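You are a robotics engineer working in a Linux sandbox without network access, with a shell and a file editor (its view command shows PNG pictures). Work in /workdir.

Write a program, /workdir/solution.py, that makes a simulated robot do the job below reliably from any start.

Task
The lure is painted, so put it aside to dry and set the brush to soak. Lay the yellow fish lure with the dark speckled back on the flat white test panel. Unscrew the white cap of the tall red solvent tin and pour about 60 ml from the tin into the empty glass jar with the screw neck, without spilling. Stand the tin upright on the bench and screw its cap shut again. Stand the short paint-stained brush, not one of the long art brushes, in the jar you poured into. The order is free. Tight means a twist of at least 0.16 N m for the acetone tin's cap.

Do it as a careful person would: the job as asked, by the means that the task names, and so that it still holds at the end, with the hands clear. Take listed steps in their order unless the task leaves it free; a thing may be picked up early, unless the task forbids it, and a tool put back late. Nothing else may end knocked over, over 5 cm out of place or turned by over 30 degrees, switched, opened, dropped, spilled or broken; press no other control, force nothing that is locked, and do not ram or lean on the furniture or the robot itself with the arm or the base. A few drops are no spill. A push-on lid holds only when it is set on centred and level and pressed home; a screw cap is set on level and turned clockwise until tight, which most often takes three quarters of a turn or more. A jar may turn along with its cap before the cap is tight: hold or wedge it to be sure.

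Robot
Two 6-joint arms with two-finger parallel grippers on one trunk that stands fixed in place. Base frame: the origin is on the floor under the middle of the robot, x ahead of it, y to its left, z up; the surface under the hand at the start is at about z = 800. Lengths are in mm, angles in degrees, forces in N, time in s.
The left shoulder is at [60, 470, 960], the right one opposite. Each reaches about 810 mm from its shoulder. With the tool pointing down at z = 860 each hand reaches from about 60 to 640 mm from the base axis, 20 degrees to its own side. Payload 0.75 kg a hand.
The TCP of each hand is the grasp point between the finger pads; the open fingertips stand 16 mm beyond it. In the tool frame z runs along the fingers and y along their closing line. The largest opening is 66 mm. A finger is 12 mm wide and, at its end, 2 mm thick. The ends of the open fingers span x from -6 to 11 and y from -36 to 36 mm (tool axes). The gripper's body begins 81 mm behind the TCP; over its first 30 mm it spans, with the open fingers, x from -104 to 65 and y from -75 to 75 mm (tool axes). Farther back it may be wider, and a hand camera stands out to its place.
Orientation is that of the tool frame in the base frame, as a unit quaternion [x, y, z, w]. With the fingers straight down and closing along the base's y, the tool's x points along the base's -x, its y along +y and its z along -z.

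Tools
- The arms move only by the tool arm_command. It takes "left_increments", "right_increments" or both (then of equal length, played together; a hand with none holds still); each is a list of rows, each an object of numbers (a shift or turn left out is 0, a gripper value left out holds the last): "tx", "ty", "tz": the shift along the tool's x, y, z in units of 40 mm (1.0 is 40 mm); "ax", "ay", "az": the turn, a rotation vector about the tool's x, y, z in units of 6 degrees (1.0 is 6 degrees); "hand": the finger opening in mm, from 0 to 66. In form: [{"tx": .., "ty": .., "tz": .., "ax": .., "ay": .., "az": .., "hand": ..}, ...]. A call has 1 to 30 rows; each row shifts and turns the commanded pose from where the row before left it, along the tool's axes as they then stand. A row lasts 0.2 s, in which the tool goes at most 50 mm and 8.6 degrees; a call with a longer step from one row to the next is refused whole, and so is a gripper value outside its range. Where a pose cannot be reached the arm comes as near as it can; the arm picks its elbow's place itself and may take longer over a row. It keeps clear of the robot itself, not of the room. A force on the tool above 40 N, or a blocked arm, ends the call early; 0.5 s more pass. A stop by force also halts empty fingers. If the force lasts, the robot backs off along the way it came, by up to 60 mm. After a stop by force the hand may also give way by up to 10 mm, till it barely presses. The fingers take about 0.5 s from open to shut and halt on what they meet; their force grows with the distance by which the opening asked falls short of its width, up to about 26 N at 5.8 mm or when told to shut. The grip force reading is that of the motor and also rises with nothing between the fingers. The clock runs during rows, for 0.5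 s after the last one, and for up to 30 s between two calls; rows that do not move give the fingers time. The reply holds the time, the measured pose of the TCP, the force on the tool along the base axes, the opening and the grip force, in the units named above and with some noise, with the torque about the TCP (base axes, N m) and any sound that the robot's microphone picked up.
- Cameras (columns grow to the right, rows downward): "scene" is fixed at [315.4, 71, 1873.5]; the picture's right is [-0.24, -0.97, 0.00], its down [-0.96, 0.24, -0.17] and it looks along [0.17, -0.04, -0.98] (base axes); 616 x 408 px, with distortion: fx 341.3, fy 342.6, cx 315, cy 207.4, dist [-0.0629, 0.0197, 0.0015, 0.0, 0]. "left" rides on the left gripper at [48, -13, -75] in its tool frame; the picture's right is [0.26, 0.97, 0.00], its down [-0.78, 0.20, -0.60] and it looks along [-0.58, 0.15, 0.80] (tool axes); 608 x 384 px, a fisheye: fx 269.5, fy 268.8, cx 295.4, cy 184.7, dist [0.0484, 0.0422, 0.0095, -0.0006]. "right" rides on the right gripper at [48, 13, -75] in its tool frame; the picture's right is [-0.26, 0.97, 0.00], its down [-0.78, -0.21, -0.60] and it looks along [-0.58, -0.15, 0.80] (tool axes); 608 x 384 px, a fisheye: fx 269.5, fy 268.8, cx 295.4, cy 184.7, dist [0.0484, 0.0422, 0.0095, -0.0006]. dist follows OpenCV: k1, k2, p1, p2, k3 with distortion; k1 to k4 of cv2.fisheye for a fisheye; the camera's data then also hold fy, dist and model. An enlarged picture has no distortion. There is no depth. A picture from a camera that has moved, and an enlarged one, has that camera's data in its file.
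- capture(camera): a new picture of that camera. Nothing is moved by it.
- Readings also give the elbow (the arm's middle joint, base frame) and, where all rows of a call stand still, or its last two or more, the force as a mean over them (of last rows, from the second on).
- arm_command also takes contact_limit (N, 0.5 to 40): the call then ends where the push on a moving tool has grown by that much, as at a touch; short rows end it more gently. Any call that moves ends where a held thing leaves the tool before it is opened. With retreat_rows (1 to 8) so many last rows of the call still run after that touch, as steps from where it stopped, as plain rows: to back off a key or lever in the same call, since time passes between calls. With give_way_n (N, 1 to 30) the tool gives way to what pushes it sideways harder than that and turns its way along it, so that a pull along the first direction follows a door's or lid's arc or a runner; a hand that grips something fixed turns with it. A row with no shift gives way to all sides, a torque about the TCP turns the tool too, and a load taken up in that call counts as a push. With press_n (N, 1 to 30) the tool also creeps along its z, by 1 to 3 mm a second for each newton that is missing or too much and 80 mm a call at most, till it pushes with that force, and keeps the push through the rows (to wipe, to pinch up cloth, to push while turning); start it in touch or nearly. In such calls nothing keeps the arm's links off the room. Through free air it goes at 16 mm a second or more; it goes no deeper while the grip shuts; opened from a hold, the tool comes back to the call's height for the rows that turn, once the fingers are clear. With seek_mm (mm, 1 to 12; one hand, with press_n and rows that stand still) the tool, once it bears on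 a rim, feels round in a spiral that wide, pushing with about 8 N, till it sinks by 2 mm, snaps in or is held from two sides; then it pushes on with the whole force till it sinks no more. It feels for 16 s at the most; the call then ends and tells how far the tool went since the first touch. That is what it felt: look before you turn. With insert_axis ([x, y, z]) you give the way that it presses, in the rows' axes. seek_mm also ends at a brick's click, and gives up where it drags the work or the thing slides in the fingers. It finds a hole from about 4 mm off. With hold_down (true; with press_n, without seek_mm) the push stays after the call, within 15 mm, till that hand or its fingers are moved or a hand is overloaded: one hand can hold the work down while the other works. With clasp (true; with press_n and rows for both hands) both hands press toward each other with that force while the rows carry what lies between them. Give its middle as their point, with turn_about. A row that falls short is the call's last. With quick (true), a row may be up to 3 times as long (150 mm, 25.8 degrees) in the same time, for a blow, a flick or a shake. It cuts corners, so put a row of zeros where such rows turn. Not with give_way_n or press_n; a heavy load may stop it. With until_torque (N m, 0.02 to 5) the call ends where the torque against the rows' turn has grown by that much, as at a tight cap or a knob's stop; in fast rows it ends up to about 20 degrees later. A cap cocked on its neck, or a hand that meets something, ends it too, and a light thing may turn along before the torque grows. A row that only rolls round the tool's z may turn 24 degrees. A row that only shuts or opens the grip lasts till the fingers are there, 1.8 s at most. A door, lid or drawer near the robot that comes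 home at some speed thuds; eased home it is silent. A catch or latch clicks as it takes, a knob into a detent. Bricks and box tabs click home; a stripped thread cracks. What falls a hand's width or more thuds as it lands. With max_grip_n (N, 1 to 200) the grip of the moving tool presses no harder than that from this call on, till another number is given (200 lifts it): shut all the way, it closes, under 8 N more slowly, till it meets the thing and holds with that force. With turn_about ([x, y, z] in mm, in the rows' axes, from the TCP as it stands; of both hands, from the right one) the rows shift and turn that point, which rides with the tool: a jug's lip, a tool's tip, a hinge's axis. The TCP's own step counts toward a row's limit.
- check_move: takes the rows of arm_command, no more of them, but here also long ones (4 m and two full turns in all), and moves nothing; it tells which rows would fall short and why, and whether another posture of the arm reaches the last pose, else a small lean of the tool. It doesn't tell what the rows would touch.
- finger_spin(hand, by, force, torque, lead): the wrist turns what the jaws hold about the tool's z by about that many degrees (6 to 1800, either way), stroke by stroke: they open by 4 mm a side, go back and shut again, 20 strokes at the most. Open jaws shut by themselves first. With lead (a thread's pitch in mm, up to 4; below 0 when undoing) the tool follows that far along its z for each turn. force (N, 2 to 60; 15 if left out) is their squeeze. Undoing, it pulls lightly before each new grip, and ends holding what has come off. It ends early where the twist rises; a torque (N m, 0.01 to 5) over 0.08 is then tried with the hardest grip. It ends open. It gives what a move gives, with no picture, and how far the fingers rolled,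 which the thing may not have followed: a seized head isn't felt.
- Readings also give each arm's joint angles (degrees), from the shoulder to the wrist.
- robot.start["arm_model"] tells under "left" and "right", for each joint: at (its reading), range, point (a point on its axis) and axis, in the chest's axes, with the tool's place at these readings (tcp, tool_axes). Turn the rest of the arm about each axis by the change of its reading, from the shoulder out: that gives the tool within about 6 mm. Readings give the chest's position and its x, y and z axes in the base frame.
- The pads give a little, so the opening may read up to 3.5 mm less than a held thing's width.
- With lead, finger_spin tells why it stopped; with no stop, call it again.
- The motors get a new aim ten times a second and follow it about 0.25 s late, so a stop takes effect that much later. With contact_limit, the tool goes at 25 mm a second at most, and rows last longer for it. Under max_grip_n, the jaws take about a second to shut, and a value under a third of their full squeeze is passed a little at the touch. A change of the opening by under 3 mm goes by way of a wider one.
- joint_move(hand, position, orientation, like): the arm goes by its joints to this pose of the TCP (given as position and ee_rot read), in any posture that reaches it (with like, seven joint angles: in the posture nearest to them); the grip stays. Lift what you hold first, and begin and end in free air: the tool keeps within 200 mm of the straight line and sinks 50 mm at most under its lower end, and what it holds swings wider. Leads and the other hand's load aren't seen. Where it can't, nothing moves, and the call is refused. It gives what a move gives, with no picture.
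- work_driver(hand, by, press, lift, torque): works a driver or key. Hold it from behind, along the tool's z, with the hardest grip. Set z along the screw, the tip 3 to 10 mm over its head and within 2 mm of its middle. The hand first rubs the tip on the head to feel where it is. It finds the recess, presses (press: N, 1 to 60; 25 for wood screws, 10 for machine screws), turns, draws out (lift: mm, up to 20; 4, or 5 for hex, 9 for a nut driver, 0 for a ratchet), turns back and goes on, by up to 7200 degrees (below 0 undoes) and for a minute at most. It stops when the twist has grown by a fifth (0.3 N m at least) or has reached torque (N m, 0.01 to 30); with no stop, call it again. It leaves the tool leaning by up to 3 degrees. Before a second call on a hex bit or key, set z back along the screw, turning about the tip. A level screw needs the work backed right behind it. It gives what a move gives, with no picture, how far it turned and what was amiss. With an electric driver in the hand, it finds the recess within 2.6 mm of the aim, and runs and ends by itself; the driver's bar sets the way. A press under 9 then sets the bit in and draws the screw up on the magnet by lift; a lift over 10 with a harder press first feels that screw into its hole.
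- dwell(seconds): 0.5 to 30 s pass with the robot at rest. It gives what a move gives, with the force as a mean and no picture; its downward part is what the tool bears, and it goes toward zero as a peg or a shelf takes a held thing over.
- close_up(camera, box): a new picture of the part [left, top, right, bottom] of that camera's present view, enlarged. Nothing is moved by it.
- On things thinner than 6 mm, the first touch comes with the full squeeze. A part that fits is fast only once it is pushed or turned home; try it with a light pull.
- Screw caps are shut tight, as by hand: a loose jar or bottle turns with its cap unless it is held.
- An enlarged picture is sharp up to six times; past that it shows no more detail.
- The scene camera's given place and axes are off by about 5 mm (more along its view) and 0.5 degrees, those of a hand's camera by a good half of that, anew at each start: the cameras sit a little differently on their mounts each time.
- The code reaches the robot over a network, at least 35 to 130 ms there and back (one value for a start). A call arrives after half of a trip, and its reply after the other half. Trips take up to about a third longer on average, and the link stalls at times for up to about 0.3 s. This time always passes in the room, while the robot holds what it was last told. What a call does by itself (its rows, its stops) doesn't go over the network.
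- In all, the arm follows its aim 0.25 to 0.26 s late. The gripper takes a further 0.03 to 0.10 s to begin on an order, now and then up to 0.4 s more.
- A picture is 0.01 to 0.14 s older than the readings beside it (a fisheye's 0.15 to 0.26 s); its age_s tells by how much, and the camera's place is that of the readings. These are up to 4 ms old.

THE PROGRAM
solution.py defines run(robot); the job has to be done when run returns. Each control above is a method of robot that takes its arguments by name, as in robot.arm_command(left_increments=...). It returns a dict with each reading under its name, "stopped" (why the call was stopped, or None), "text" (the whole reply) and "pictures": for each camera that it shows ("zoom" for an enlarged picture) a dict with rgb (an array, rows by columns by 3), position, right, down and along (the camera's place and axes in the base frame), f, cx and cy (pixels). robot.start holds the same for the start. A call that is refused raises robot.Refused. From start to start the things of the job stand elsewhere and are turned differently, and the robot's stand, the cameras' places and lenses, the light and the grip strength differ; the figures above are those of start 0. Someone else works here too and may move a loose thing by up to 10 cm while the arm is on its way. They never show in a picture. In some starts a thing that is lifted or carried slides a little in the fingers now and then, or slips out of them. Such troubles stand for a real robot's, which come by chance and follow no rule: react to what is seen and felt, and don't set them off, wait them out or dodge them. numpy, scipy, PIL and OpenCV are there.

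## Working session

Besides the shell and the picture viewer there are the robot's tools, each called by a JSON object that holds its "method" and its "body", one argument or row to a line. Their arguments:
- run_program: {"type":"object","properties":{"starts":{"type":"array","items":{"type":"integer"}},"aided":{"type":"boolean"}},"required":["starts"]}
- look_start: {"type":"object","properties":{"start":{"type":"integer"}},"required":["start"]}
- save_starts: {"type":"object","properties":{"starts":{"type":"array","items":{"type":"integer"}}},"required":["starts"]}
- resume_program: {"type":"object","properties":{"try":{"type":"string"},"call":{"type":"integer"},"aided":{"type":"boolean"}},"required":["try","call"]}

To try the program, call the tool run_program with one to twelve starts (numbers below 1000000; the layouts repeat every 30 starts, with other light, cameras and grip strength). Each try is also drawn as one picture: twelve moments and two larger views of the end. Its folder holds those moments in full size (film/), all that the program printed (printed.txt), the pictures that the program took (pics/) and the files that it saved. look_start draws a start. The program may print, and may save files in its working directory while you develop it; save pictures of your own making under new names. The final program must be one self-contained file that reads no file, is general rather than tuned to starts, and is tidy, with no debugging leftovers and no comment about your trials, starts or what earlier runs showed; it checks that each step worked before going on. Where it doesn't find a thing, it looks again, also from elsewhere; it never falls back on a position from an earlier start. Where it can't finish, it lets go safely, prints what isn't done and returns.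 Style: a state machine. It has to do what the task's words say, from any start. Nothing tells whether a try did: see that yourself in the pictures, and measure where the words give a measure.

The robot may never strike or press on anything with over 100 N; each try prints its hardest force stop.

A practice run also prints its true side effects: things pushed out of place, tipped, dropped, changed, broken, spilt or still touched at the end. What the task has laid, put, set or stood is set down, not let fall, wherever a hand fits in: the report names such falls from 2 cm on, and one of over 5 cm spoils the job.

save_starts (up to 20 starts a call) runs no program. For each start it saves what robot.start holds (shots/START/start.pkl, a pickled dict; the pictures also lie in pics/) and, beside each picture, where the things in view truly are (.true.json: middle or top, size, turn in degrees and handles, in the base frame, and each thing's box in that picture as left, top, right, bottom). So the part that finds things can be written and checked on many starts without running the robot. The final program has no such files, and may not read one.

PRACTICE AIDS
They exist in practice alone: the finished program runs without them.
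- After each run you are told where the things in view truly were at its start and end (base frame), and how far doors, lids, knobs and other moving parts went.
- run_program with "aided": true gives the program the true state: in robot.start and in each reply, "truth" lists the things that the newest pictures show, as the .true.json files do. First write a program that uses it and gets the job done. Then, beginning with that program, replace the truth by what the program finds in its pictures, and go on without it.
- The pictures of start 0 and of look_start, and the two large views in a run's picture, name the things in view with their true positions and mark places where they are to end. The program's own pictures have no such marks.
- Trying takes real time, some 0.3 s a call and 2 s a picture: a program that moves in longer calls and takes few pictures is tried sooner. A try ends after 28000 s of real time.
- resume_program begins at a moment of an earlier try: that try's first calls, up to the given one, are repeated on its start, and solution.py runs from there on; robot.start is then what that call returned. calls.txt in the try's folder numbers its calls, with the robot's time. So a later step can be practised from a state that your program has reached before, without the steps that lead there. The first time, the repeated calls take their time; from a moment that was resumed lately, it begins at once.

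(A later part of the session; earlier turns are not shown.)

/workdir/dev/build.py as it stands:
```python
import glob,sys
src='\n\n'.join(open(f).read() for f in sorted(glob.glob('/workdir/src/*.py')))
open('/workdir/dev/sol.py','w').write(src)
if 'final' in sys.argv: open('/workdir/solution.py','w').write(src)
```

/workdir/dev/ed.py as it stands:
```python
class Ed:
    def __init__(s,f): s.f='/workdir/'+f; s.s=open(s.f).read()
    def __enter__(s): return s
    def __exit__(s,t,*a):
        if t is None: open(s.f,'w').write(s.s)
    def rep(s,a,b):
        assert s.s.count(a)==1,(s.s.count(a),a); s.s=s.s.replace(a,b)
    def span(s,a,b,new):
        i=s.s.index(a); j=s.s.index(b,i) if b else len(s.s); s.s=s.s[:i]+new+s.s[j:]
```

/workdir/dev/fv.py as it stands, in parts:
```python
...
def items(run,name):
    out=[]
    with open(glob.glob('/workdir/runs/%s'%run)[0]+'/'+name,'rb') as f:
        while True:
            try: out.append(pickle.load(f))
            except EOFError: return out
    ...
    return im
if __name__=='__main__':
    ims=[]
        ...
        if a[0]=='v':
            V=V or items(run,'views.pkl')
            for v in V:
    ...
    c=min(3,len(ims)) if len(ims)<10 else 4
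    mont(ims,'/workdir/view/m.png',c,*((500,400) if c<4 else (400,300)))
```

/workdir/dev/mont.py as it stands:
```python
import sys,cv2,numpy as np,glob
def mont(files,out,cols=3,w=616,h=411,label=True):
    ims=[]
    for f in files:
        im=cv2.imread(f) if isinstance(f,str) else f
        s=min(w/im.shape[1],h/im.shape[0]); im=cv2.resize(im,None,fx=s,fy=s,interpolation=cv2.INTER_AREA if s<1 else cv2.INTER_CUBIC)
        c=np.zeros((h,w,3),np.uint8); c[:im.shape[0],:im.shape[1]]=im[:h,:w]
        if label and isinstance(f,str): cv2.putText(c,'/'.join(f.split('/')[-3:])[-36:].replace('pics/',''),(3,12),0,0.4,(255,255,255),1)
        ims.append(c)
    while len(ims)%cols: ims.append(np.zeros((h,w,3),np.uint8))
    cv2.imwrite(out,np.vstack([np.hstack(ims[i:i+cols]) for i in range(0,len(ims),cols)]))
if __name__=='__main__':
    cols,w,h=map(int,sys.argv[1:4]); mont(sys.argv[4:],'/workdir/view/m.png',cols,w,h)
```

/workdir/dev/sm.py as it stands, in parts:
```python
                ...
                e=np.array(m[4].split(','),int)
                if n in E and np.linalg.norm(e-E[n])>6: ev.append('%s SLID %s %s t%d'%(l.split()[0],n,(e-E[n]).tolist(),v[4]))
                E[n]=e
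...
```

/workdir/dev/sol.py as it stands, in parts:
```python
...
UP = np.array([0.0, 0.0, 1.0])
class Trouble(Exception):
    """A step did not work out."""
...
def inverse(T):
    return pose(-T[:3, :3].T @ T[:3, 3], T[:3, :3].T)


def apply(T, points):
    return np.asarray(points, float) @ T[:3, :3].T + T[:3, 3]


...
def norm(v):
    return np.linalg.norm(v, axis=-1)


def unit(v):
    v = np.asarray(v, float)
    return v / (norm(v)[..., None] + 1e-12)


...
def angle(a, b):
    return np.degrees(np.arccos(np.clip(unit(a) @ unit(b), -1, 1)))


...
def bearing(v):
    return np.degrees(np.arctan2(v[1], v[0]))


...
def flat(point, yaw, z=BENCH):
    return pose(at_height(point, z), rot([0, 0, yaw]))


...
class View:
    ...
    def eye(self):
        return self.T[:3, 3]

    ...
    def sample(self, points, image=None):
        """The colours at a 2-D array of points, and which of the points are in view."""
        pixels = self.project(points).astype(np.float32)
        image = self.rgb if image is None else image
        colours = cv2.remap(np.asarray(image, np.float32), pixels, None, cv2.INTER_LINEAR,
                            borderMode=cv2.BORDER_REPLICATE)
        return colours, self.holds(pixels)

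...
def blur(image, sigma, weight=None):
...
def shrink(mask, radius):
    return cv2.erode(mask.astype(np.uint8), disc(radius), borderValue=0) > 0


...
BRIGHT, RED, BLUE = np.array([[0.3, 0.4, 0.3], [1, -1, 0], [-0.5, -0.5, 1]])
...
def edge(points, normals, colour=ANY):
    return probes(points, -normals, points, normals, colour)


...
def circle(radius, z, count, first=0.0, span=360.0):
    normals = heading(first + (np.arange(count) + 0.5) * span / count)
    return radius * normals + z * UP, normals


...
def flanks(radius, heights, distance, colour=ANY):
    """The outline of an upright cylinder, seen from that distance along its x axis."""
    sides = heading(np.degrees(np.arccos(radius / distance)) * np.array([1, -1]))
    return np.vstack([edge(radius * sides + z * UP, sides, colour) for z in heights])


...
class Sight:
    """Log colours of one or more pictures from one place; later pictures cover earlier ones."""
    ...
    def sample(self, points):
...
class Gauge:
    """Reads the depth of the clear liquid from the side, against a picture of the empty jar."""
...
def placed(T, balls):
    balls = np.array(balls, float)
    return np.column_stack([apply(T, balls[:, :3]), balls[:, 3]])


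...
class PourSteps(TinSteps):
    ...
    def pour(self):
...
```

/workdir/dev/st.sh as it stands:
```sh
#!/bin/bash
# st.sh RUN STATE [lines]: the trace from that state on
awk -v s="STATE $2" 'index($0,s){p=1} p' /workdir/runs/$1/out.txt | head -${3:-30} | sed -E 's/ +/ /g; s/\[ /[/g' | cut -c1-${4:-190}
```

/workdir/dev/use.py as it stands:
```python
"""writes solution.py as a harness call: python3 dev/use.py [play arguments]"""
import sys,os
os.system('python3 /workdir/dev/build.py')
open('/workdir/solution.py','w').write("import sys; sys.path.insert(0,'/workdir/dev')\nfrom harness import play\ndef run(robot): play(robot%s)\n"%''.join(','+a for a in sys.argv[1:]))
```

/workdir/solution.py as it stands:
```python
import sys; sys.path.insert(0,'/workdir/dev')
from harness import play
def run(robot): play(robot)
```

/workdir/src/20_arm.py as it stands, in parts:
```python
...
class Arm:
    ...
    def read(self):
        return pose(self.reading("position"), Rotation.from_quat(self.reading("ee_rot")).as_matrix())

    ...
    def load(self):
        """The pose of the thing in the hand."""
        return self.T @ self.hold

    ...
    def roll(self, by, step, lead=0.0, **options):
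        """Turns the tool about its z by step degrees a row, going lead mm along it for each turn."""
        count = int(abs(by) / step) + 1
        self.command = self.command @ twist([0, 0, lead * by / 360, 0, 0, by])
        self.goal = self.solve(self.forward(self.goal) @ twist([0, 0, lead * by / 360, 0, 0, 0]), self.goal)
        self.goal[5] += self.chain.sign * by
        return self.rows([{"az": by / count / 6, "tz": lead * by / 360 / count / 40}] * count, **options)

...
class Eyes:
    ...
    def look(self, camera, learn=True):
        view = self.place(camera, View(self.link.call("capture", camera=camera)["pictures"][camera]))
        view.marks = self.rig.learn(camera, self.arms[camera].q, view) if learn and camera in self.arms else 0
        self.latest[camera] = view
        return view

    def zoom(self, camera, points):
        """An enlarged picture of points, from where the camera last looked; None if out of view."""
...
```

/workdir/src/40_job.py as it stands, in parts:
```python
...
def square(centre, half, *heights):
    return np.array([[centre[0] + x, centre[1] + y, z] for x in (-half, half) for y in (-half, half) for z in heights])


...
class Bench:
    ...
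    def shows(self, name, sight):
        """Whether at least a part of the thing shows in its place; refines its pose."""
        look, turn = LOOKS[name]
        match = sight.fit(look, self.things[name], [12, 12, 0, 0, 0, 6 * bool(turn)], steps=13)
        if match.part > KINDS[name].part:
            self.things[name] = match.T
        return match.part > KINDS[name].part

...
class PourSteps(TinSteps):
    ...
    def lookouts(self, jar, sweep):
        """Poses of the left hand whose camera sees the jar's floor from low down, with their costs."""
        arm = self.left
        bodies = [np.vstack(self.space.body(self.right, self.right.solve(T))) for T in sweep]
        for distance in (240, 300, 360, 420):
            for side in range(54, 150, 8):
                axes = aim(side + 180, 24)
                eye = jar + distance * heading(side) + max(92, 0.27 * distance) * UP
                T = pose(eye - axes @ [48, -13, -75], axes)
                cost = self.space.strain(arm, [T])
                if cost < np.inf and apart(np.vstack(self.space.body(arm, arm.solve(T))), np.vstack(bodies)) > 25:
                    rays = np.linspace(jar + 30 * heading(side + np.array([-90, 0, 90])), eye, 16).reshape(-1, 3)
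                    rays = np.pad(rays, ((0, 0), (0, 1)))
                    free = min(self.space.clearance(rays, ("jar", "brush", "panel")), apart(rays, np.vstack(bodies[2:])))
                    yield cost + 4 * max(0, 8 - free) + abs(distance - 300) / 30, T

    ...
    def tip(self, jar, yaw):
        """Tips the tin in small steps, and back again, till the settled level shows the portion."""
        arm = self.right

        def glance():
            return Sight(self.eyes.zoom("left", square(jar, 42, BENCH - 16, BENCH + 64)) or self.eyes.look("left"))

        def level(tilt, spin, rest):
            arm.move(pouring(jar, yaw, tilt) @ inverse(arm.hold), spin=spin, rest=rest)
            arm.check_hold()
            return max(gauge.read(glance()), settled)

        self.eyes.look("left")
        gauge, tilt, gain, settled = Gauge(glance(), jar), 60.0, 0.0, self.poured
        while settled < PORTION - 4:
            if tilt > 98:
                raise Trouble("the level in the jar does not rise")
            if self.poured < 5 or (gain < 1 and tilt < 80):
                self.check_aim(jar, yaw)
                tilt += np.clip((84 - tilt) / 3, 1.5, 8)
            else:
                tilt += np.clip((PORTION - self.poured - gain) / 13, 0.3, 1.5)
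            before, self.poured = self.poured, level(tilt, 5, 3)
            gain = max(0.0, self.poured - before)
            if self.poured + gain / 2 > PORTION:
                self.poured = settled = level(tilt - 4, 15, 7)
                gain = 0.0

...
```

```bash
cd /workdir/dev && cat > lev2.py <<'E'
from fv import *
import os
def pours(run):
    f='/workdir/runs/%s/pour.pkl'%run
    if not os.path.exists(f): pickle.dump([v for v in items(run,'views.pkl') if 'pour' in v['who'] or 'tip' in v['who']],open(f,'wb'))
    return pickle.load(open(f,'rb'))
def tilt(v): a=v['arms']['right']; return angle((a['T']@a['hold'])[:3,2],UP)
if __name__=='__main__':
    ims=[]
    for run in sys.argv[1:]:
        run,*idx=run.split(':')
        V=[v for v in pours(run) if 'glance' in v['who']]; G=Gauge(Sight(V[0]['view']),V[0]['things']['jar'][:3,3]); m=G.before.mean((0,1))
        def rgb(x): return np.clip(np.exp(x-m)*110,0,255).astype(np.uint8)[...,::-1].copy()
        im=rgb(G.before); d=G.look[:,0]-G.eye; P=G.eye-d*(G.eye[0]/d[:,:1])
        for p in P: cv2.circle(im,(int((p[1]+42)*4),int((60-p[2])*4)),1,(0,255,0),-1)
        ims.append(im)
        for v in [V[int(i)] for i in idx or [-1]]:
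            ml=G.read(Sight(v['view'])); n=Sight(v['view']).sample(G.plane)[0]; im=rgb(n)
            d=circle(G.BORE,G.FLOOR+ml/G.ML_PER_MM,24)[0]-G.eye; P=G.eye-d*(G.eye[0]/d[:,:1])
            for p in P: cv2.circle(im,(int((p[1]+42)*4),int((60-p[2])*4)),1,(0,0,255),-1)
            cv2.putText(im,'%s %.0f@%.0f'%(run[9:],ml,tilt(v)),(5,25),0,0.8,(255,0,255),2); ims.append(im)
            if idx: ims.append(cv2.cvtColor(np.clip(128+400*blur((n-G.before)@np.float32(BLUE),1.5),0,255).astype(np.uint8),cv2.COLOR_GRAY2BGR))
    mont(ims,'/workdir/view/m.png',*((1+2*len(idx),300,272) if idx else (6,240,217)))
E
python3 lev2.py 025_start13:1:2; ./st.sh 025_start13 pour 18 150
```

```text
STATE pour call 99 t 184.2 cpu 25
 100 190 park/go l p[228.9 561.5 1109.7] e1.8 q[-29 -30 109 1 103 165] w29.2 F14/8 M0.03/-0.02 cap[223,561,1100,-66,0]e[-5,-1,-2] 
 search jar ['0.93', '0.00', '0.00', '0.00'] [467.8 -360.2] 0 err [3.8 0.8]
 102 196 pour/carry r p[449.5 -264.9 916.2] e4.1 q[37 18 142 27 -64 -10] w46.8 F17/-12 M0.00/-0.09 tin[440,-266,920,-148,1]e[-3,0,1] cap[222,561,1099,
 103 202 pour/go l p[629.1 342.5 1071.8] e506.3 q[18 13 91 -48 25 106] w29.2 F17/-2 M0.30/-0.06 tin[439,-267,920,-148,1]e[-4,0,1] cap[633,343,1068,135
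 104 207 pour/go l p[422.7 -89.7 911.2] e2.4 q[49 41 80 -81 -26 68] w29.2 F19/4 M0.32/-0.03 tin[439,-267,921,-148,0]e[-4,0,1] cap[419,-98,908,17,66]e[
 fit pour/confirm/shows 0.91 1.00 [467.8 -360.4 800. ] d [0. -0.2 0. 0. 0. 0. ]
 106 211 pour/move r p[454. -280.9 928.4] e2.7 q[28 18 145 8 -68 57] w47.2 F8/6 M0.25/-0.04 tin[445,-284,931,-155,60]e[-4,1,1] cap[419,-100,909,17,66]
 107 look pour/tip left marks 23
 108 close_up tin[444,-284,931,-155,60]e[-5,0,1]
 fit pour/tip/__init__ 0.66 0.95 [468.4 -360.1 800.7] d [0. -0.7 0.7 0. 0. 0. ]
 109 close_up tin[444,-284,930,-155,60]e[-5,0,0]
 fit pour/tip/check_aim/confirm/shows 0.39 0.97 [467.4 -359.9 800. ] d [-0.4 0.5 0. 0. 0. 0. ]
 fit pour/tip/check_aim 0.68 1.00 [427.2 -211.2 887.1] d [-1.9 -0. -1.5 0. 1.3 0. ]
 110 215 level/move r p[451.5 -274.9 918.5] e3.4 q[29 21 144 9 -72 65] w46.8 F11/7 M0.23/0.04 tin[442,-279,921,-157,68]e[-4,0,1] 
 GAUGE [112.5, 0] tilt 68.0
 112 218 level/move r p[453.3 -278.7 913.9] e1.4 q[28 21 144 8 -71 61] w46.8 F6/2 M0.22/-0.13 tin[444,-282,916,-156,64]e[-4,0,0] 
 GAUGE [58.9, 0] tilt 64.0
```

View /workdir/view/m.png

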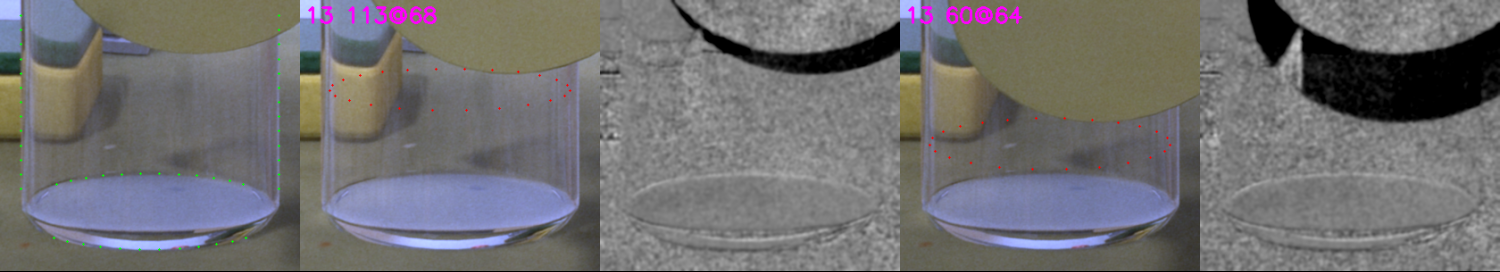

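```bash
cd /workdir/dev && cat > ../src/16_gauge.py <<'E'
class Gauge:
    """Reads the depth of the clear liquid from the side, against a picture of the empty jar."""

    FLOOR, BORE, CELL = 3.5, 33.5, 0.25
    ML_PER_MM = np.pi * BORE ** 2 / 1000

    def __init__(self, sight, foot, balls):
        toward = sight.eye - foot
        look = np.vstack([flanks(36, range(8, 44, 3), norm(toward[:2])),
                          edge(circle(self.BORE, self.FLOOR, 12, 120, 120)[0], UP),
                          edge(circle(35, 0.5, 12, -50, 100)[0], UP)])
        T, _, part = sight.fit(look, flat(foot, bearing(toward)), [0, 9, 5, 0, 0, 0], (1.0, 0.7, 0.5), 19)
        if part < 0.6:
            raise Trouble("the jar does not show from the side")
        self.eye = apply(inverse(T), sight.eye)
        y, z = np.meshgrid(np.arange(-42, 42, self.CELL), np.arange(60, -16, -self.CELL))
        self.plane = apply(T, np.stack([0 * y, y, z], -1))
        self.before, self.seen = self.picture(sight, balls)

    def picture(self, sight, balls):
        """The upright picture of the jar, and which parts of it are not behind one of the balls."""
        colours, seen = sight.sample(self.plane)
        rays = unit(self.plane - sight.eye)
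        for ball in balls:
            seen &= norm(np.cross(rays, ball[:3] - sight.eye)) > ball[3] + 8
        return colours, seen

    def along(self, image, first, heights):
        """The image's mean along an arc of the jar's wall, for each height."""
        d = circle(self.BORE, 0, 40, first, 130)[0] + heights[:, None, None] * UP - self.eye
        points = self.eye - d * (self.eye[0] / d[..., :1])
        pixels = np.stack([points[..., 1] + 42, 60 - points[..., 2]], -1) / self.CELL
        return cv2.remap(image, pixels.astype(np.float32), None, cv2.INTER_LINEAR).mean(1)

    def read(self, sight, balls):
        """The ml in the jar; 0 if no surface shows. The surface is greyer than what it hides."""
        now, seen = self.picture(sight, balls)
        both = shrink(seen & self.seen, 6)
        new, old = (np.tanh((blur(image, 1.2) - blur(image, 5)) @ np.float32(BRIGHT) / 0.08) * both
                    for image in (now, self.before))
        x, y = cv2.minMaxLoc(cv2.matchTemplate(new, old[6:-6, 6:-6], cv2.TM_CCORR_NORMED))[3]
        now = np.roll(now, (6 - y, 6 - x), (0, 1))
        greyer = np.tanh(blur((now - self.before) @ np.float32(BLUE) * both, 2) / 0.2).clip(0)
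        fall = blur(np.roll(greyer, -7, 0) - np.roll(greyer, 7, 0), 3) * shrink(both, 10)
        self.before[~self.seen], self.seen = now[~self.seen], self.seen | seen
        heights = np.arange(self.FLOOR, 40, 0.1)
        scores = 2 * self.along(fall, 115, heights) - self.along(fall, -65, heights)
        return self.ML_PER_MM * (heights[scores.argmax()] - self.FLOOR) if scores.max() > 0.6 else 0.0
E
python3 - <<'E'
from ed import Ed
with Ed('src/40_job.py') as e:
    e.rep('''            return Sight(self.eyes.zoom("left", square(jar, 42, BENCH - 16, BENCH + 64)) or self.eyes.look("left"))
''','''            view = self.eyes.zoom("left", square(jar, 42, BENCH - 16, BENCH + 64)) or self.eyes.look("left")
            return Sight(view), placed(arm.load, BALLS["tin"])
''')
    e.rep("gauge.read(glance())","gauge.read(*glance())")
    e.rep("Gauge(glance(), jar)","Gauge(jar, *glance())")
    e.rep("np.array([-90, 0, 90])), eye, 16)","np.array([-90, 0, 90])) + [[0], [25], [0]] * UP, eye, 16)")
with Ed('src/16_gauge.py') as e: e.rep("self, sight, foot, balls","self, foot, sight, balls")
with Ed('dev/lev2.py') as e:
    e.rep("if __name__","def gl(v): a=v['arms']['right']; return Sight(v['view']),placed(a['T']@a['hold'],BALLS['tin'])\nif __name__")
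    e.rep("Gauge(Sight(V[0]['view']),V[0]['things']['jar'][:3,3])","Gauge(V[0]['things']['jar'][:3,3],*gl(V[0])); ML={id(v):G.read(*gl(v)) for v in V[1:]}")
    e.rep("G.read(Sight(v['view']))","ML[id(v)]")
    e.rep("G.look[:,0]","circle(G.BORE,G.FLOOR,24)[0]")
E
python3 use.py; cat > lev3.py <<'E'
from lev2 import *
for r in ['021_start%d'%k for k in [0,1,2,3,4,6,7,8,9,10,11,12]]+['025_start13']:
    V=[v for v in pours(r) if 'glance' in v['who']]; G=Gauge(V[0]['things']['jar'][:3,3],*gl(V[0])); out=''
    for v in V[1:]:
        ml=G.read(*gl(v))
        if ml or tilt(v)>82: out+=' %.0f@%.1f'%(ml,tilt(v))
    print(r,out)
E
time python3 lev3.py
```

```text
021_start0  0@85.3 48@89.2 51@89.2 62@89.8 62@69.5
021_start1  0@84.9 32@89.1 46@89.5 54@90.3 55@70.5
021_start2  0@84.9 40@88.9 51@88.9 56@88.9 54@69.0
021_start3  0@85.3 39@89.4 54@89.4 64@89.4 57@69.1
021_start4  0@83.0 17@86.1 41@89.0 49@89.0 51@68.8
021_start6  0@84.2 35@88.2 54@88.2 47@68.3
021_start7  0@84.9 28@87.9 38@87.9 42@87.9 45@88.5 57@88.8 50@68.9
021_start8  0@84.7 31@88.9 49@88.9 45@68.9
021_start9  0@84.2 29@87.0 28@87.0 46@88.5 44@68.3
021_start10  0@83.2 0@86.2 37@89.3 49@89.3 49@69.0
021_start11  0@83.1 8@86.0 32@88.4 44@88.4 38@68.6
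021_start12  0@84.1 39@88.4 51@89.9 60@90.0 61@69.3
025_start13 
real	0m13.861s
user	0m13.356s
sys	0m0.509s
```

```bash
cd /workdir/dev && sed -i 's/(6,240,217)/(4,336,304)/' lev2.py && python3 lev2.py 021_start2 021_start8 021_start10 021_start11 021_start6 021_start0
```

```text
(no output)
```

View /workdir/view/m.png

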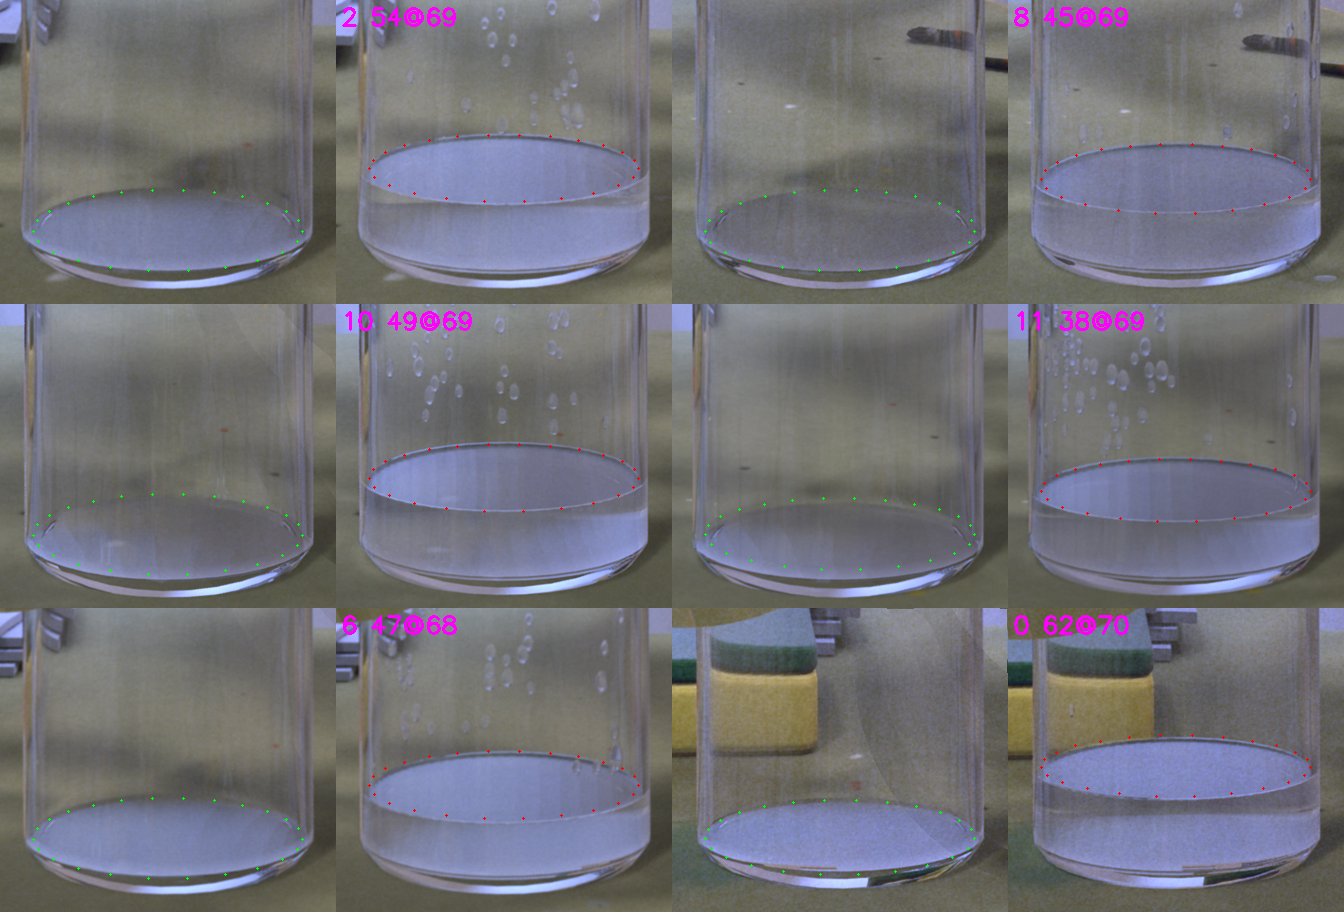

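```bash
cd /workdir/dev && python3 - <<'E'
from ed import Ed
with Ed('src/16_gauge.py') as e:
    e.rep('''                          edge(circle(self.BORE, self.FLOOR, 12, 120, 120)[0], UP),
                          edge(circle(35, 0.5, 12, -50, 100)[0], UP)])''','''                          edge(circle(self.BORE, self.FLOOR, 24, 120, 120)[0], UP, 6 * BLUE),
                          edge(circle(self.BORE, self.FLOOR, 16, -50, 100)[0], UP),
                          edge(circle(34, 0, 24, -50, 100)[0], UP)])''')
    e.rep("(1.0, 0.7, 0.5), 19)","(0.8, 0.6, 0.5), 29)")
E
python3 use.py; python3 lev3.py | awk '{print $1,$(NF-1),$NF}' | tr '\n' ';'; python3 lev2.py 021_start2 021_start8 021_start10 021_start11 021_start6 021_start7;  python3 - <<'E'
import cv2
im=cv2.imread('/workdir/view/m.png'); import numpy as np
cv2.imwrite('/workdir/view/m.png',np.vstack([im[304*i+120:304*i+304] for i in range(3)]))
E
```

```text
021_start0 61@89.8 61@69.5;021_start1 54@90.3 56@70.5;021_start2 56@88.9 54@69.0;021_start3 66@89.4 59@69.1;021_start4 51@89.0 52@68.8;021_start6 53@88.2 45@68.3;021_start7 59@88.8 52@68.9;021_start8 49@88.9 45@68.9;021_start9 45@88.5 43@68.3;021_start10 53@89.3 53@69.0;021_start11 51@88.4 45@68.6;021_start12 62@90.0 61@69.3;025_start13 025_start13  025_start13;
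```

View /workdir/view/m.png

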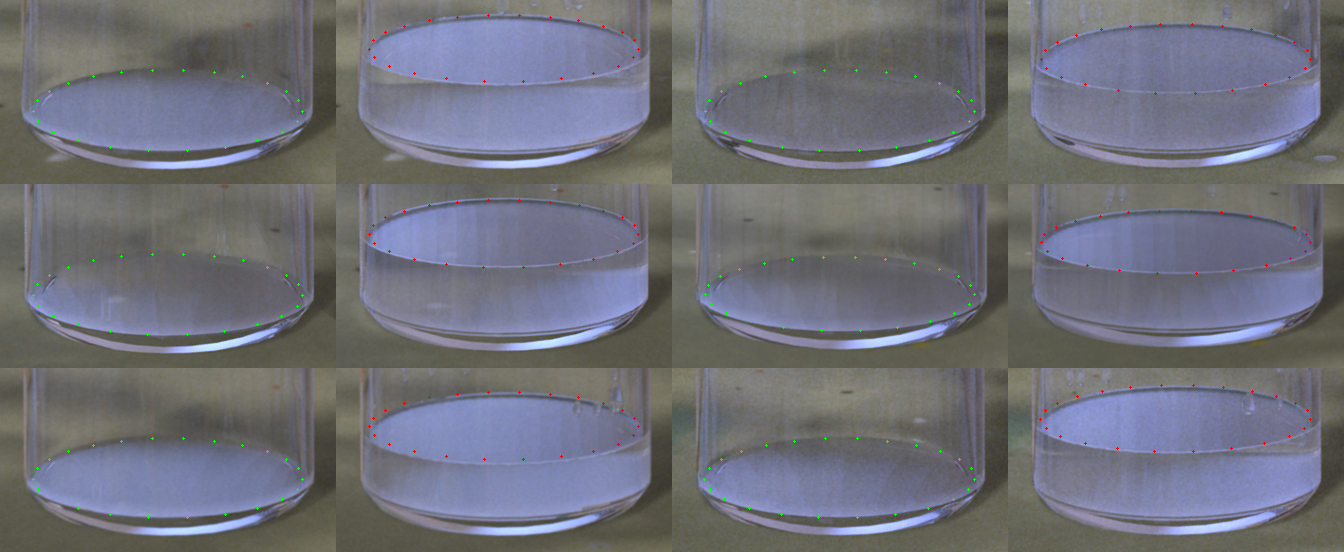

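```bash
cd /workdir/dev && python3 - <<'E'
from ed import Ed
with Ed('src/16_gauge.py') as e:
    e.rep("FLOOR, BORE, CELL = 3.5, 33.5, 0.25","FLOOR, BORE, MENISCUS, CELL = 3.5, 33.5, 0.5, 0.25")
    e.rep('''        heights = np.arange(self.FLOOR, 40, 0.1)
''','''        depths = np.arange(0, 36, 0.1)
        heights = self.FLOOR + depths + self.MENISCUS
''')
    e.rep("(heights[scores.argmax()] - self.FLOOR)","depths[scores.argmax()]")
with Ed('dev/sm.py') as e:
    e.rep("if n in E and np","if n in E and 'leave_brush' not in l and np")
E
python3 use.py; python3 lev3.py | tail -3
```

```text
021_start11  0@83.1 13@86.0 38@88.4 49@88.4 43@68.6
021_start12  0@84.1 39@88.4 51@89.9 60@90.0 60@69.3
025_start13 
```

{"method": "run_program", "body": {
  "starts": [13,14,15,16,18,19,20,21,22,23,24,25],
  "aided": true
}}

```text
start 13: the program ran to its end; ended at 451 s after 252 calls; force stops 0; side effects: none; picture: runs/026_start13/film.png
truly, at the start (base frame, mm): yellow zander lure middle [317.0, 168.0, 810.0], turned 167.0 degrees; white test panel middle [492.0, 195.0, 802.0], turned -160.0 degrees; acetone tin middle [254.0, -27.0, 886.0], turned -98.0 degrees; waste paint jar middle [464.0, -361.0, 850.0], turned -125.0 degrees; painting bench top top [695.0, 200.0, 800.0], turned -90.0 degrees; stained paint brush middle [265.0, -180.0, 803.0], turned 56.0 degrees; acetone tin's cap middle [254.0, -27.0, 965.0], turned -98.0 degrees; china pot of red paint middle [540.0, -140.0, 815.0], turned -90.0 degrees; plastic mixing cup middle [535.0, -35.0, 821.0], turned -90.0 degrees; plastic mixing cup middle [600.0, -60.0, 821.0], turned -90.0 degrees; plastic mixing cup middle [580.0, 20.0, 821.0], turned -90.0 degrees; clean stirring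 stick middle [625.0, -180.0, 801.0], turned -94.0 degrees; clean stirring stick middle [641.0, -182.0, 801.0], turned -91.0 degrees
truly, at the end (base frame, mm): yellow zander lure middle [485.0, 192.0, 814.0], turned -160.0 degrees; white test panel middle [492.0, 195.0, 802.0], turned -160.0 degrees; acetone tin middle [317.0, 82.0, 886.0], turned -96.0 degrees; waste paint jar middle [464.0, -361.0, 850.0], turned -125.0 degrees; painting bench top top [695.0, 200.0, 800.0], turned -90.0 degrees; stained paint brush middle [475.0, -359.0, 860.0], turned 175.0 degrees; sponge middle [550.0, -490.0, 816.0]
seat_cap: the cap has not found the neck
seat_cap: the cap has not found the neck
The jar holds about 61 ml.

start 14: the program ran to its end; ended at 564 s after 437 calls; force stops 0; side effects: acetone tipped; spilled 16 ml or g; something was spilt; picture: runs/026_start14/film.png
truly, at the start (base frame, mm): yellow zander lure middle [449.0, 224.0, 810.0], turned -176.0 degrees; white test panel middle [463.0, 327.0, 802.0], turned 98.0 degrees; acetone tin middle [251.0, 127.0, 886.0], turned -89.0 degrees; waste paint jar middle [376.0, -147.0, 850.0], turned 7.0 degrees; painting bench top top [695.0, 350.0, 800.0], turned -90.0 degrees; stained paint brush middle [303.0, -41.0, 803.0], turned -44.0 degrees; acetone tin's cap middle [251.0, 127.0, 965.0], turned -89.0 degrees; china pot of red paint middle [540.0, 10.0, 815.0], turned -90.0 degrees; plastic mixing cup middle [535.0, 115.0, 821.0], turned -90.0 degrees; plastic mixing cup middle [600.0, 90.0, 821.0], turned -90.0 degrees
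truly, at the end (base frame, mm): yellow zander lure middle [461.0, 337.0, 814.0], turned 98.0 degrees; white test panel middle [463.0, 327.0, 802.0], turned 98.0 degrees; acetone tin middle [244.0, 78.0, 825.0], turned -19.0 degrees; waste paint jar middle [376.0, -147.0, 850.0], turned 7.0 degrees; painting bench top top [695.0, 350.0, 800.0], turned -90.0 degrees; stained paint brush middle [236.0, 5.0, 832.0], turned -19.0 degrees; rinsing tub's lid middle [623.0, 551.0, 887.0], turned -90.0 degrees
tighten: the left hand has not got the cap
uncap: the left hand has not got the cap
take_tin: there is no way to take hold of the tin
take_tin: there is no way to take hold of the tin
take_tin: there is no way to take hold of the tin
take_tin: there is no way to take hold of the tin
take_tin: there is no way to take hold of the tin
take_tin: there is no way to take hold of the tin
pick_brush: the right hand has not got the brush
soak_brush: the right arm was stopped in row 12 (right hand): the held thing left the tool; the commanded pose is now the measured one
pick_brush: the brush is nowhere to be seen
pick_brush: the brush is nowhere to be seen
pick_brush: the brush is nowhere to be seen
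pick_brush: the brush is nowhere to be seen
pick_brush: the brush is nowhere to be seen
The jar holds about 58 ml.
Not done: screwing the cap shut.
Not done: standing the brush in the jar.

start 15: the program ran to its end; ended at 562 s after 351 calls; force stops 0; side effects: none; picture: runs/026_start15/film.png
truly, at the start (base frame, mm): yellow zander lure middle [348.0, 210.0, 810.0], turned -87.0 degrees; white test panel middle [552.0, 164.0, 802.0], turned -26.0 degrees; acetone tin middle [438.0, -10.0, 886.0], turned -40.0 degrees; waste paint jar middle [379.0, -285.0, 850.0], turned -133.0 degrees; painting bench top top [695.0, 250.0, 800.0], turned -90.0 degrees; stained paint brush middle [335.0, -169.0, 803.0], turned 14.0 degrees; acetone tin's cap middle [438.0, -10.0, 965.0], turned -40.0 degrees; china pot of red paint middle [540.0, -90.0, 815.0], turned -90.0 degrees; plastic mixing cup middle [535.0, 15.0, 821.0], turned -90.0 degrees; plastic mixing cup middle [580.0, 70.0, 821.0], turned -90.0 degrees; plastic mixing cup middle [600.0, -10.0, 821.0], turned -90.0 degrees
truly, at the end (base frame, mm): yellow zander lure middle [560.0, 162.0, 814.0], turned -25.0 degrees; white test panel middle [552.0, 164.0, 802.0], turned -26.0 degrees; acetone tin middle [303.0, 86.0, 886.0], turned -23.0 degrees; waste paint jar middle [379.0, -285.0, 850.0], turned -133.0 degrees; painting bench top top [695.0, 250.0, 800.0], turned -90.0 degrees; stained paint brush middle [335.0, -170.0, 803.0], turned 15.0 degrees
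pick_brush: the right hand has not got the brush
pick_brush: the right hand has not got the brush
pick_brush: the right hand has not got the brush
pick_brush: the right hand has not got the brush
pick_brush: the right hand has not got the brush
pick_brush: the right hand has not got the brush
pick_brush: the right hand has not got the brush
The jar holds about 57 ml.
Not done: standing the brush in the jar.

start 16: the program ran to its end; ended at 399 s after 239 calls; force stops 0; side effects: none; picture: runs/026_start16/film.png
truly, at the start (base frame, mm): yellow zander lure middle [379.0, 261.0, 810.0], turned -29.0 degrees; white test panel middle [554.0, 162.0, 802.0], turned -157.0 degrees; acetone tin middle [387.0, 56.0, 886.0], turned -109.0 degrees; waste paint jar middle [484.0, -298.0, 850.0], turned 170.0 degrees; painting bench top top [695.0, 250.0, 800.0], turned -90.0 degrees; stained paint brush middle [275.0, -94.0, 803.0], turned 76.0 degrees; acetone tin's cap middle [387.0, 56.0, 965.0], turned -109.0 degrees; china pot of red paint middle [540.0, -90.0, 815.0], turned -90.0 degrees; plastic mixing cup middle [535.0, 15.0, 821.0], turned -90.0 degrees; plastic mixing cup middle [580.0, 70.0, 821.0], turned -90.0 degrees; plastic mixing cup middle [600.0, -10.0, 821.0], turned -90.0 degrees
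truly, at the end (base frame, mm): yellow zander lure middle [565.0, 159.0, 814.0], turned -1.0 degrees; white test panel middle [554.0, 162.0, 802.0], turned -157.0 degrees; acetone tin middle [380.0, 163.0, 886.0], turned -113.0 degrees; waste paint jar middle [484.0, -298.0, 850.0], turned 170.0 degrees; painting bench top top [695.0, 250.0, 800.0], turned -90.0 degrees; stained paint brush middle [484.0, -303.0, 863.0], turned -168.0 degrees; acetone tin's cap middle [380.0, 163.0, 965.0], turned 98.0 degrees
pick_brush: the right hand has not got the brush
The jar holds about 64 ml.

start 18: the program ran to its end; ended at 436 s after 246 calls; force stops 0; side effects: none; picture: runs/026_start18/film.png
truly, at the start (base frame, mm): yellow zander lure middle [366.0, 347.0, 810.0], turned -151.0 degrees; white test panel middle [650.0, 293.0, 803.0], turned -91.0 degrees; acetone tin middle [292.0, 214.0, 886.0], turned 15.0 degrees; waste paint jar middle [502.0, -181.0, 850.0], turned -84.0 degrees; painting bench top top [695.0, 350.0, 800.0], turned -90.0 degrees; stained paint brush middle [281.0, -207.0, 803.0], turned 109.0 degrees; acetone tin's cap middle [292.0, 214.0, 965.0], turned 15.0 degrees; plastic mixing cup middle [535.0, 115.0, 821.0], turned -90.0 degrees; plastic mixing cup middle [580.0, 170.0, 821.0], turned -90.0 degrees; china pot of red paint middle [540.0, 10.0, 815.0], turned -90.0 degrees; plastic mixing cup middle [600.0, 90.0, 821.0], turned -90.0 degrees
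truly, at the end (base frame, mm): yellow zander lure middle [657.0, 289.0, 815.0], turned -42.0 degrees; white test panel middle [650.0, 293.0, 803.0], turned -91.0 degrees; acetone tin middle [322.0, 74.0, 886.0], turned 11.0 degrees; waste paint jar middle [502.0, -181.0, 850.0], turned -84.0 degrees; painting bench top top [695.0, 350.0, 800.0], turned -90.0 degrees; stained paint brush middle [501.0, -179.0, 863.0], turned 178.0 degrees; rinsing tub's lid middle [623.0, 551.0, 887.0], turned -90.0 degrees
The jar holds about 66 ml.

start 19: the program ran to its end; ended at 369 s after 218 calls; force stops 0; side effects: none; picture: runs/026_start19/film.png
truly, at the start (base frame, mm): yellow zander lure middle [282.0, 165.0, 810.0], turned 99.0 degrees; white test panel middle [481.0, 141.0, 802.0], turned 159.0 degrees; acetone tin middle [432.0, -101.0, 886.0], turned 45.0 degrees; waste paint jar middle [373.0, -298.0, 850.0], turned -107.0 degrees; painting bench top top [695.0, 200.0, 800.0], turned -90.0 degrees; stained paint brush middle [326.0, -163.0, 803.0], turned -77.0 degrees; acetone tin's cap middle [432.0, -101.0, 965.0], turned 45.0 degrees; china pot of red paint middle [540.0, -140.0, 815.0], turned -90.0 degrees; plastic mixing cup middle [535.0, -35.0, 821.0], turned -90.0 degrees; plastic mixing cup middle [580.0, 20.0, 821.0], turned -90.0 degrees; plastic mixing cup middle [600.0, -60.0, 821.0], turned -90.0 degrees; clean stirring stick middle [625.0, -180.0, 801.0], turned -94.0 degrees; clean stirring stick middle [641.0, -182.0, 801.0], turned -91.0 degrees
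truly, at the end (base frame, mm): yellow zander lure middle [490.0, 138.0, 814.0], turned -21.0 degrees; white test panel middle [481.0, 141.0, 802.0], turned 159.0 degrees; acetone tin middle [366.0, 127.0, 886.0], turned 84.0 degrees; waste paint jar middle [373.0, -298.0, 850.0], turned -107.0 degrees; painting bench top top [695.0, 200.0, 800.0], turned -90.0 degrees; stained paint brush middle [376.0, -297.0, 863.0], turned -120.0 degrees; sponge middle [550.0, -490.0, 816.0]
The jar holds about 59 ml.

start 20: the program ran to its end; ended at 399 s after 243 calls; force stops 0; side effects: zander lure doesn't lie flat; picture: runs/026_start20/film.png
truly, at the start (base frame, mm): yellow zander lure middle [348.0, 260.0, 810.0], turned 19.0 degrees; white test panel middle [544.0, 165.0, 802.0], turned -105.0 degrees; acetone tin middle [387.0, 40.0, 886.0], turned 11.0 degrees; waste paint jar middle [469.0, -173.0, 850.0], turned -178.0 degrees; painting bench top top [695.0, 250.0, 800.0], turned -90.0 degrees; stained paint brush middle [276.0, -182.0, 803.0], turned -38.0 degrees; acetone tin's cap middle [387.0, 40.0, 965.0], turned 11.0 degrees; plastic mixing cup middle [535.0, 15.0, 821.0], turned -90.0 degrees; china pot of red paint middle [540.0, -90.0, 815.0], turned -90.0 degrees; plastic mixing cup middle [580.0, 70.0, 821.0], turned -90.0 degrees
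truly, at the end (base frame, mm): yellow zander lure middle [549.0, 154.0, 827.0], turned -70.0 degrees; white test panel middle [545.0, 164.0, 802.0], turned -105.0 degrees; acetone tin middle [320.0, 81.0, 886.0], turned 18.0 degrees; waste paint jar middle [469.0, -173.0, 850.0], turned -178.0 degrees; painting bench top top [695.0, 250.0, 800.0], turned -90.0 degrees; stained paint brush middle [469.0, -172.0, 863.0], turned -173.0 degrees; sponge middle [550.0, -440.0, 816.0]
pick_brush: the right hand has not got the brush
The jar holds about 56 ml.

start 21: the program ran to its end; ended at 379 s after 227 calls; force stops 0; side effects: none; picture: runs/026_start21/film.png
truly, at the start (base frame, mm): yellow zander lure middle [370.0, 220.0, 810.0], turned -127.0 degrees; white test panel middle [592.0, 152.0, 802.0], turned -173.0 degrees; acetone tin middle [464.0, -46.0, 886.0], turned 157.0 degrees; waste paint jar middle [411.0, -235.0, 850.0], turned 153.0 degrees; painting bench top top [695.0, 150.0, 800.0], turned -90.0 degrees; stained paint brush middle [253.0, -183.0, 803.0], turned -73.0 degrees; acetone tin's cap middle [464.0, -46.0, 965.0], turned 157.0 degrees; plastic mixing cup middle [535.0, -85.0, 821.0], turned -90.0 degrees; china pot of red paint middle [540.0, -190.0, 815.0], turned -90.0 degrees; plastic mixing cup middle [580.0, -30.0, 821.0], turned -90.0 degrees; plastic mixing cup middle [600.0, -110.0, 821.0], turned -90.0 degrees
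truly, at the end (base frame, mm): yellow zander lure middle [602.0, 151.0, 814.0], turned -7.0 degrees; white test panel middle [592.0, 152.0, 802.0], turned -174.0 degrees; acetone tin middle [300.0, 61.0, 886.0], turned -166.0 degrees; waste paint jar middle [411.0, -235.0, 850.0], turned 153.0 degrees; painting bench top top [695.0, 150.0, 800.0], turned -90.0 degrees; stained paint brush middle [412.0, -233.0, 863.0], turned -175.0 degrees; sponge middle [550.0, -540.0, 816.0]; sanding block middle [555.0, 590.0, 815.0], turned -78.0 degrees
The jar holds about 57 ml.

start 22: the program ran to its end; ended at 517 s after 347 calls; force stops 1, the hardest at 43 N; side effects: none; picture: runs/026_start22/film.png
truly, at the start (base frame, mm): yellow zander lure middle [322.0, 209.0, 810.0], turned 33.0 degrees; white test panel middle [548.0, 255.0, 802.0], turned 177.0 degrees; acetone tin middle [457.0, 122.0, 886.0], turned 65.0 degrees; waste paint jar middle [447.0, -101.0, 850.0], turned -35.0 degrees; painting bench top top [695.0, 250.0, 800.0], turned -90.0 degrees; stained paint brush middle [243.0, -322.0, 803.0], turned 91.0 degrees; acetone tin's cap middle [457.0, 122.0, 965.0], turned 65.0 degrees; plastic mixing cup middle [535.0, 15.0, 821.0], turned -90.0 degrees; china pot of red paint middle [540.0, -90.0, 815.0], turned -90.0 degrees; plastic mixing cup middle [580.0, 70.0, 821.0], turned -90.0 degrees; plastic mixing cup middle [600.0, -10.0, 821.0], turned -90.0 degrees
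truly, at the end (base frame, mm): yellow zander lure middle [555.0, 261.0, 814.0], turned -3.0 degrees; white test panel middle [549.0, 259.0, 802.0], turned 177.0 degrees; acetone tin middle [365.0, 123.0, 886.0], turned 80.0 degrees; waste paint jar middle [447.0, -101.0, 850.0], turned -35.0 degrees; painting bench top top [695.0, 250.0, 800.0], turned -90.0 degrees; stained paint brush middle [234.0, -321.0, 803.0], turned 92.0 degrees
leave_brush: the brush does not show in the jar
pick_brush: the brush is nowhere to be seen
pick_brush: the brush is nowhere to be seen
pick_brush: the brush is nowhere to be seen
pick_brush: the brush is nowhere to be seen
pick_brush: the brush is nowhere to be seen
pick_brush: the brush is nowhere to be seen
The jar holds about 56 ml.
Not done: standing the brush in the jar.

start 23: the program ran to its end; ended at 430 s after 235 calls; force stops 0; side effects: none; picture: runs/026_start23/film.png
truly, at the start (base frame, mm): yellow zander lure middle [312.0, 181.0, 810.0], turned 40.0 degrees; white test panel middle [483.0, 195.0, 802.0], turned 152.0 degrees; acetone tin middle [385.0, 54.0, 886.0], turned -128.0 degrees; waste paint jar middle [427.0, -290.0, 850.0], turned 148.0 degrees; painting bench top top [695.0, 250.0, 800.0], turned -90.0 degrees; stained paint brush middle [273.0, -200.0, 803.0], turned -46.0 degrees; acetone tin's cap middle [385.0, 54.0, 965.0], turned -128.0 degrees; china pot of red paint middle [540.0, -90.0, 815.0], turned -90.0 degrees; plastic mixing cup middle [535.0, 15.0, 821.0], turned -90.0 degrees; plastic mixing cup middle [580.0, 70.0, 821.0], turned -90.0 degrees; plastic mixing cup middle [600.0, -10.0, 821.0], turned -90.0 degrees
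truly, at the end (base frame, mm): yellow zander lure middle [472.0, 199.0, 814.0], turned 151.0 degrees; white test panel middle [483.0, 195.0, 802.0], turned 152.0 degrees; acetone tin middle [305.0, 41.0, 886.0], turned -125.0 degrees; waste paint jar middle [427.0, -290.0, 850.0], turned 148.0 degrees; painting bench top top [695.0, 250.0, 800.0], turned -90.0 degrees; stained paint brush middle [429.0, -289.0, 863.0], turned -178.0 degrees
The jar holds about 58 ml.

start 24: the program ran to its end; ended at 470 s after 269 calls; force stops 0; side effects: none; picture: runs/026_start24/film.png
truly, at the start (base frame, mm): yellow zander lure middle [400.0, 225.0, 810.0], turned 10.0 degrees; white test panel middle [612.0, 189.0, 802.0], turned -167.0 degrees; acetone tin middle [449.0, 94.0, 886.0], turned 152.0 degrees; waste paint jar middle [437.0, -234.0, 850.0], turned -72.0 degrees; painting bench top top [695.0, 250.0, 800.0], turned -90.0 degrees; stained paint brush middle [250.0, -188.0, 803.0], turned -106.0 degrees; acetone tin's cap middle [449.0, 94.0, 965.0], turned 152.0 degrees; plastic mixing cup middle [535.0, 15.0, 821.0], turned -90.0 degrees; china pot of red paint middle [540.0, -90.0, 815.0], turned -90.0 degrees; plastic mixing cup middle [580.0, 70.0, 821.0], turned -90.0 degrees
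truly, at the end (base frame, mm): yellow zander lure middle [613.0, 188.0, 814.0], turned 2.0 degrees; white test panel middle [612.0, 189.0, 802.0], turned -167.0 degrees; acetone tin middle [318.0, 74.0, 886.0], turned 170.0 degrees; waste paint jar middle [437.0, -234.0, 850.0], turned -72.0 degrees; painting bench top top [695.0, 250.0, 800.0], turned -90.0 degrees; stained paint brush middle [438.0, -228.0, 863.0], turned -157.0 degrees; sponge middle [550.0, -440.0, 816.0]
pick_brush: the right hand has not got the brush
The jar holds about 59 ml.

start 25: the program ran to its end; ended at 381 s after 221 calls; force stops 0; side effects: none; picture: runs/026_start25/film.png
truly, at the start (base frame, mm): yellow zander lure middle [374.0, 288.0, 810.0], turned -98.0 degrees; white test panel middle [550.0, 221.0, 802.0], turned 55.0 degrees; acetone tin middle [416.0, -17.0, 886.0], turned -58.0 degrees; waste paint jar middle [378.0, -315.0, 850.0], turned -8.0 degrees; painting bench top top [695.0, 250.0, 800.0], turned -90.0 degrees; stained paint brush middle [266.0, -252.0, 803.0], turned 70.0 degrees; acetone tin's cap middle [416.0, -17.0, 965.0], turned -58.0 degrees; china pot of red paint middle [540.0, -90.0, 815.0], turned -90.0 degrees; plastic mixing cup middle [535.0, 15.0, 821.0], turned -90.0 degrees; plastic mixing cup middle [580.0, 70.0, 821.0], turned -90.0 degrees; plastic mixing cup middle [600.0, -10.0, 821.0], turned -90.0 degrees
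truly, at the end (base frame, mm): yellow zander lure middle [560.0, 225.0, 814.0], turned 31.0 degrees; white test panel middle [550.0, 221.0, 802.0], turned 55.0 degrees; acetone tin middle [306.0, 87.0, 886.0], turned -38.0 degrees; waste paint jar middle [378.0, -315.0, 850.0], turned -8.0 degrees; painting bench top top [695.0, 250.0, 800.0], turned -90.0 degrees; stained paint brush middle [387.0, -307.0, 860.0], turned -126.0 degrees; sponge middle [550.0, -440.0, 816.0]
The jar holds about 58 ml.
```

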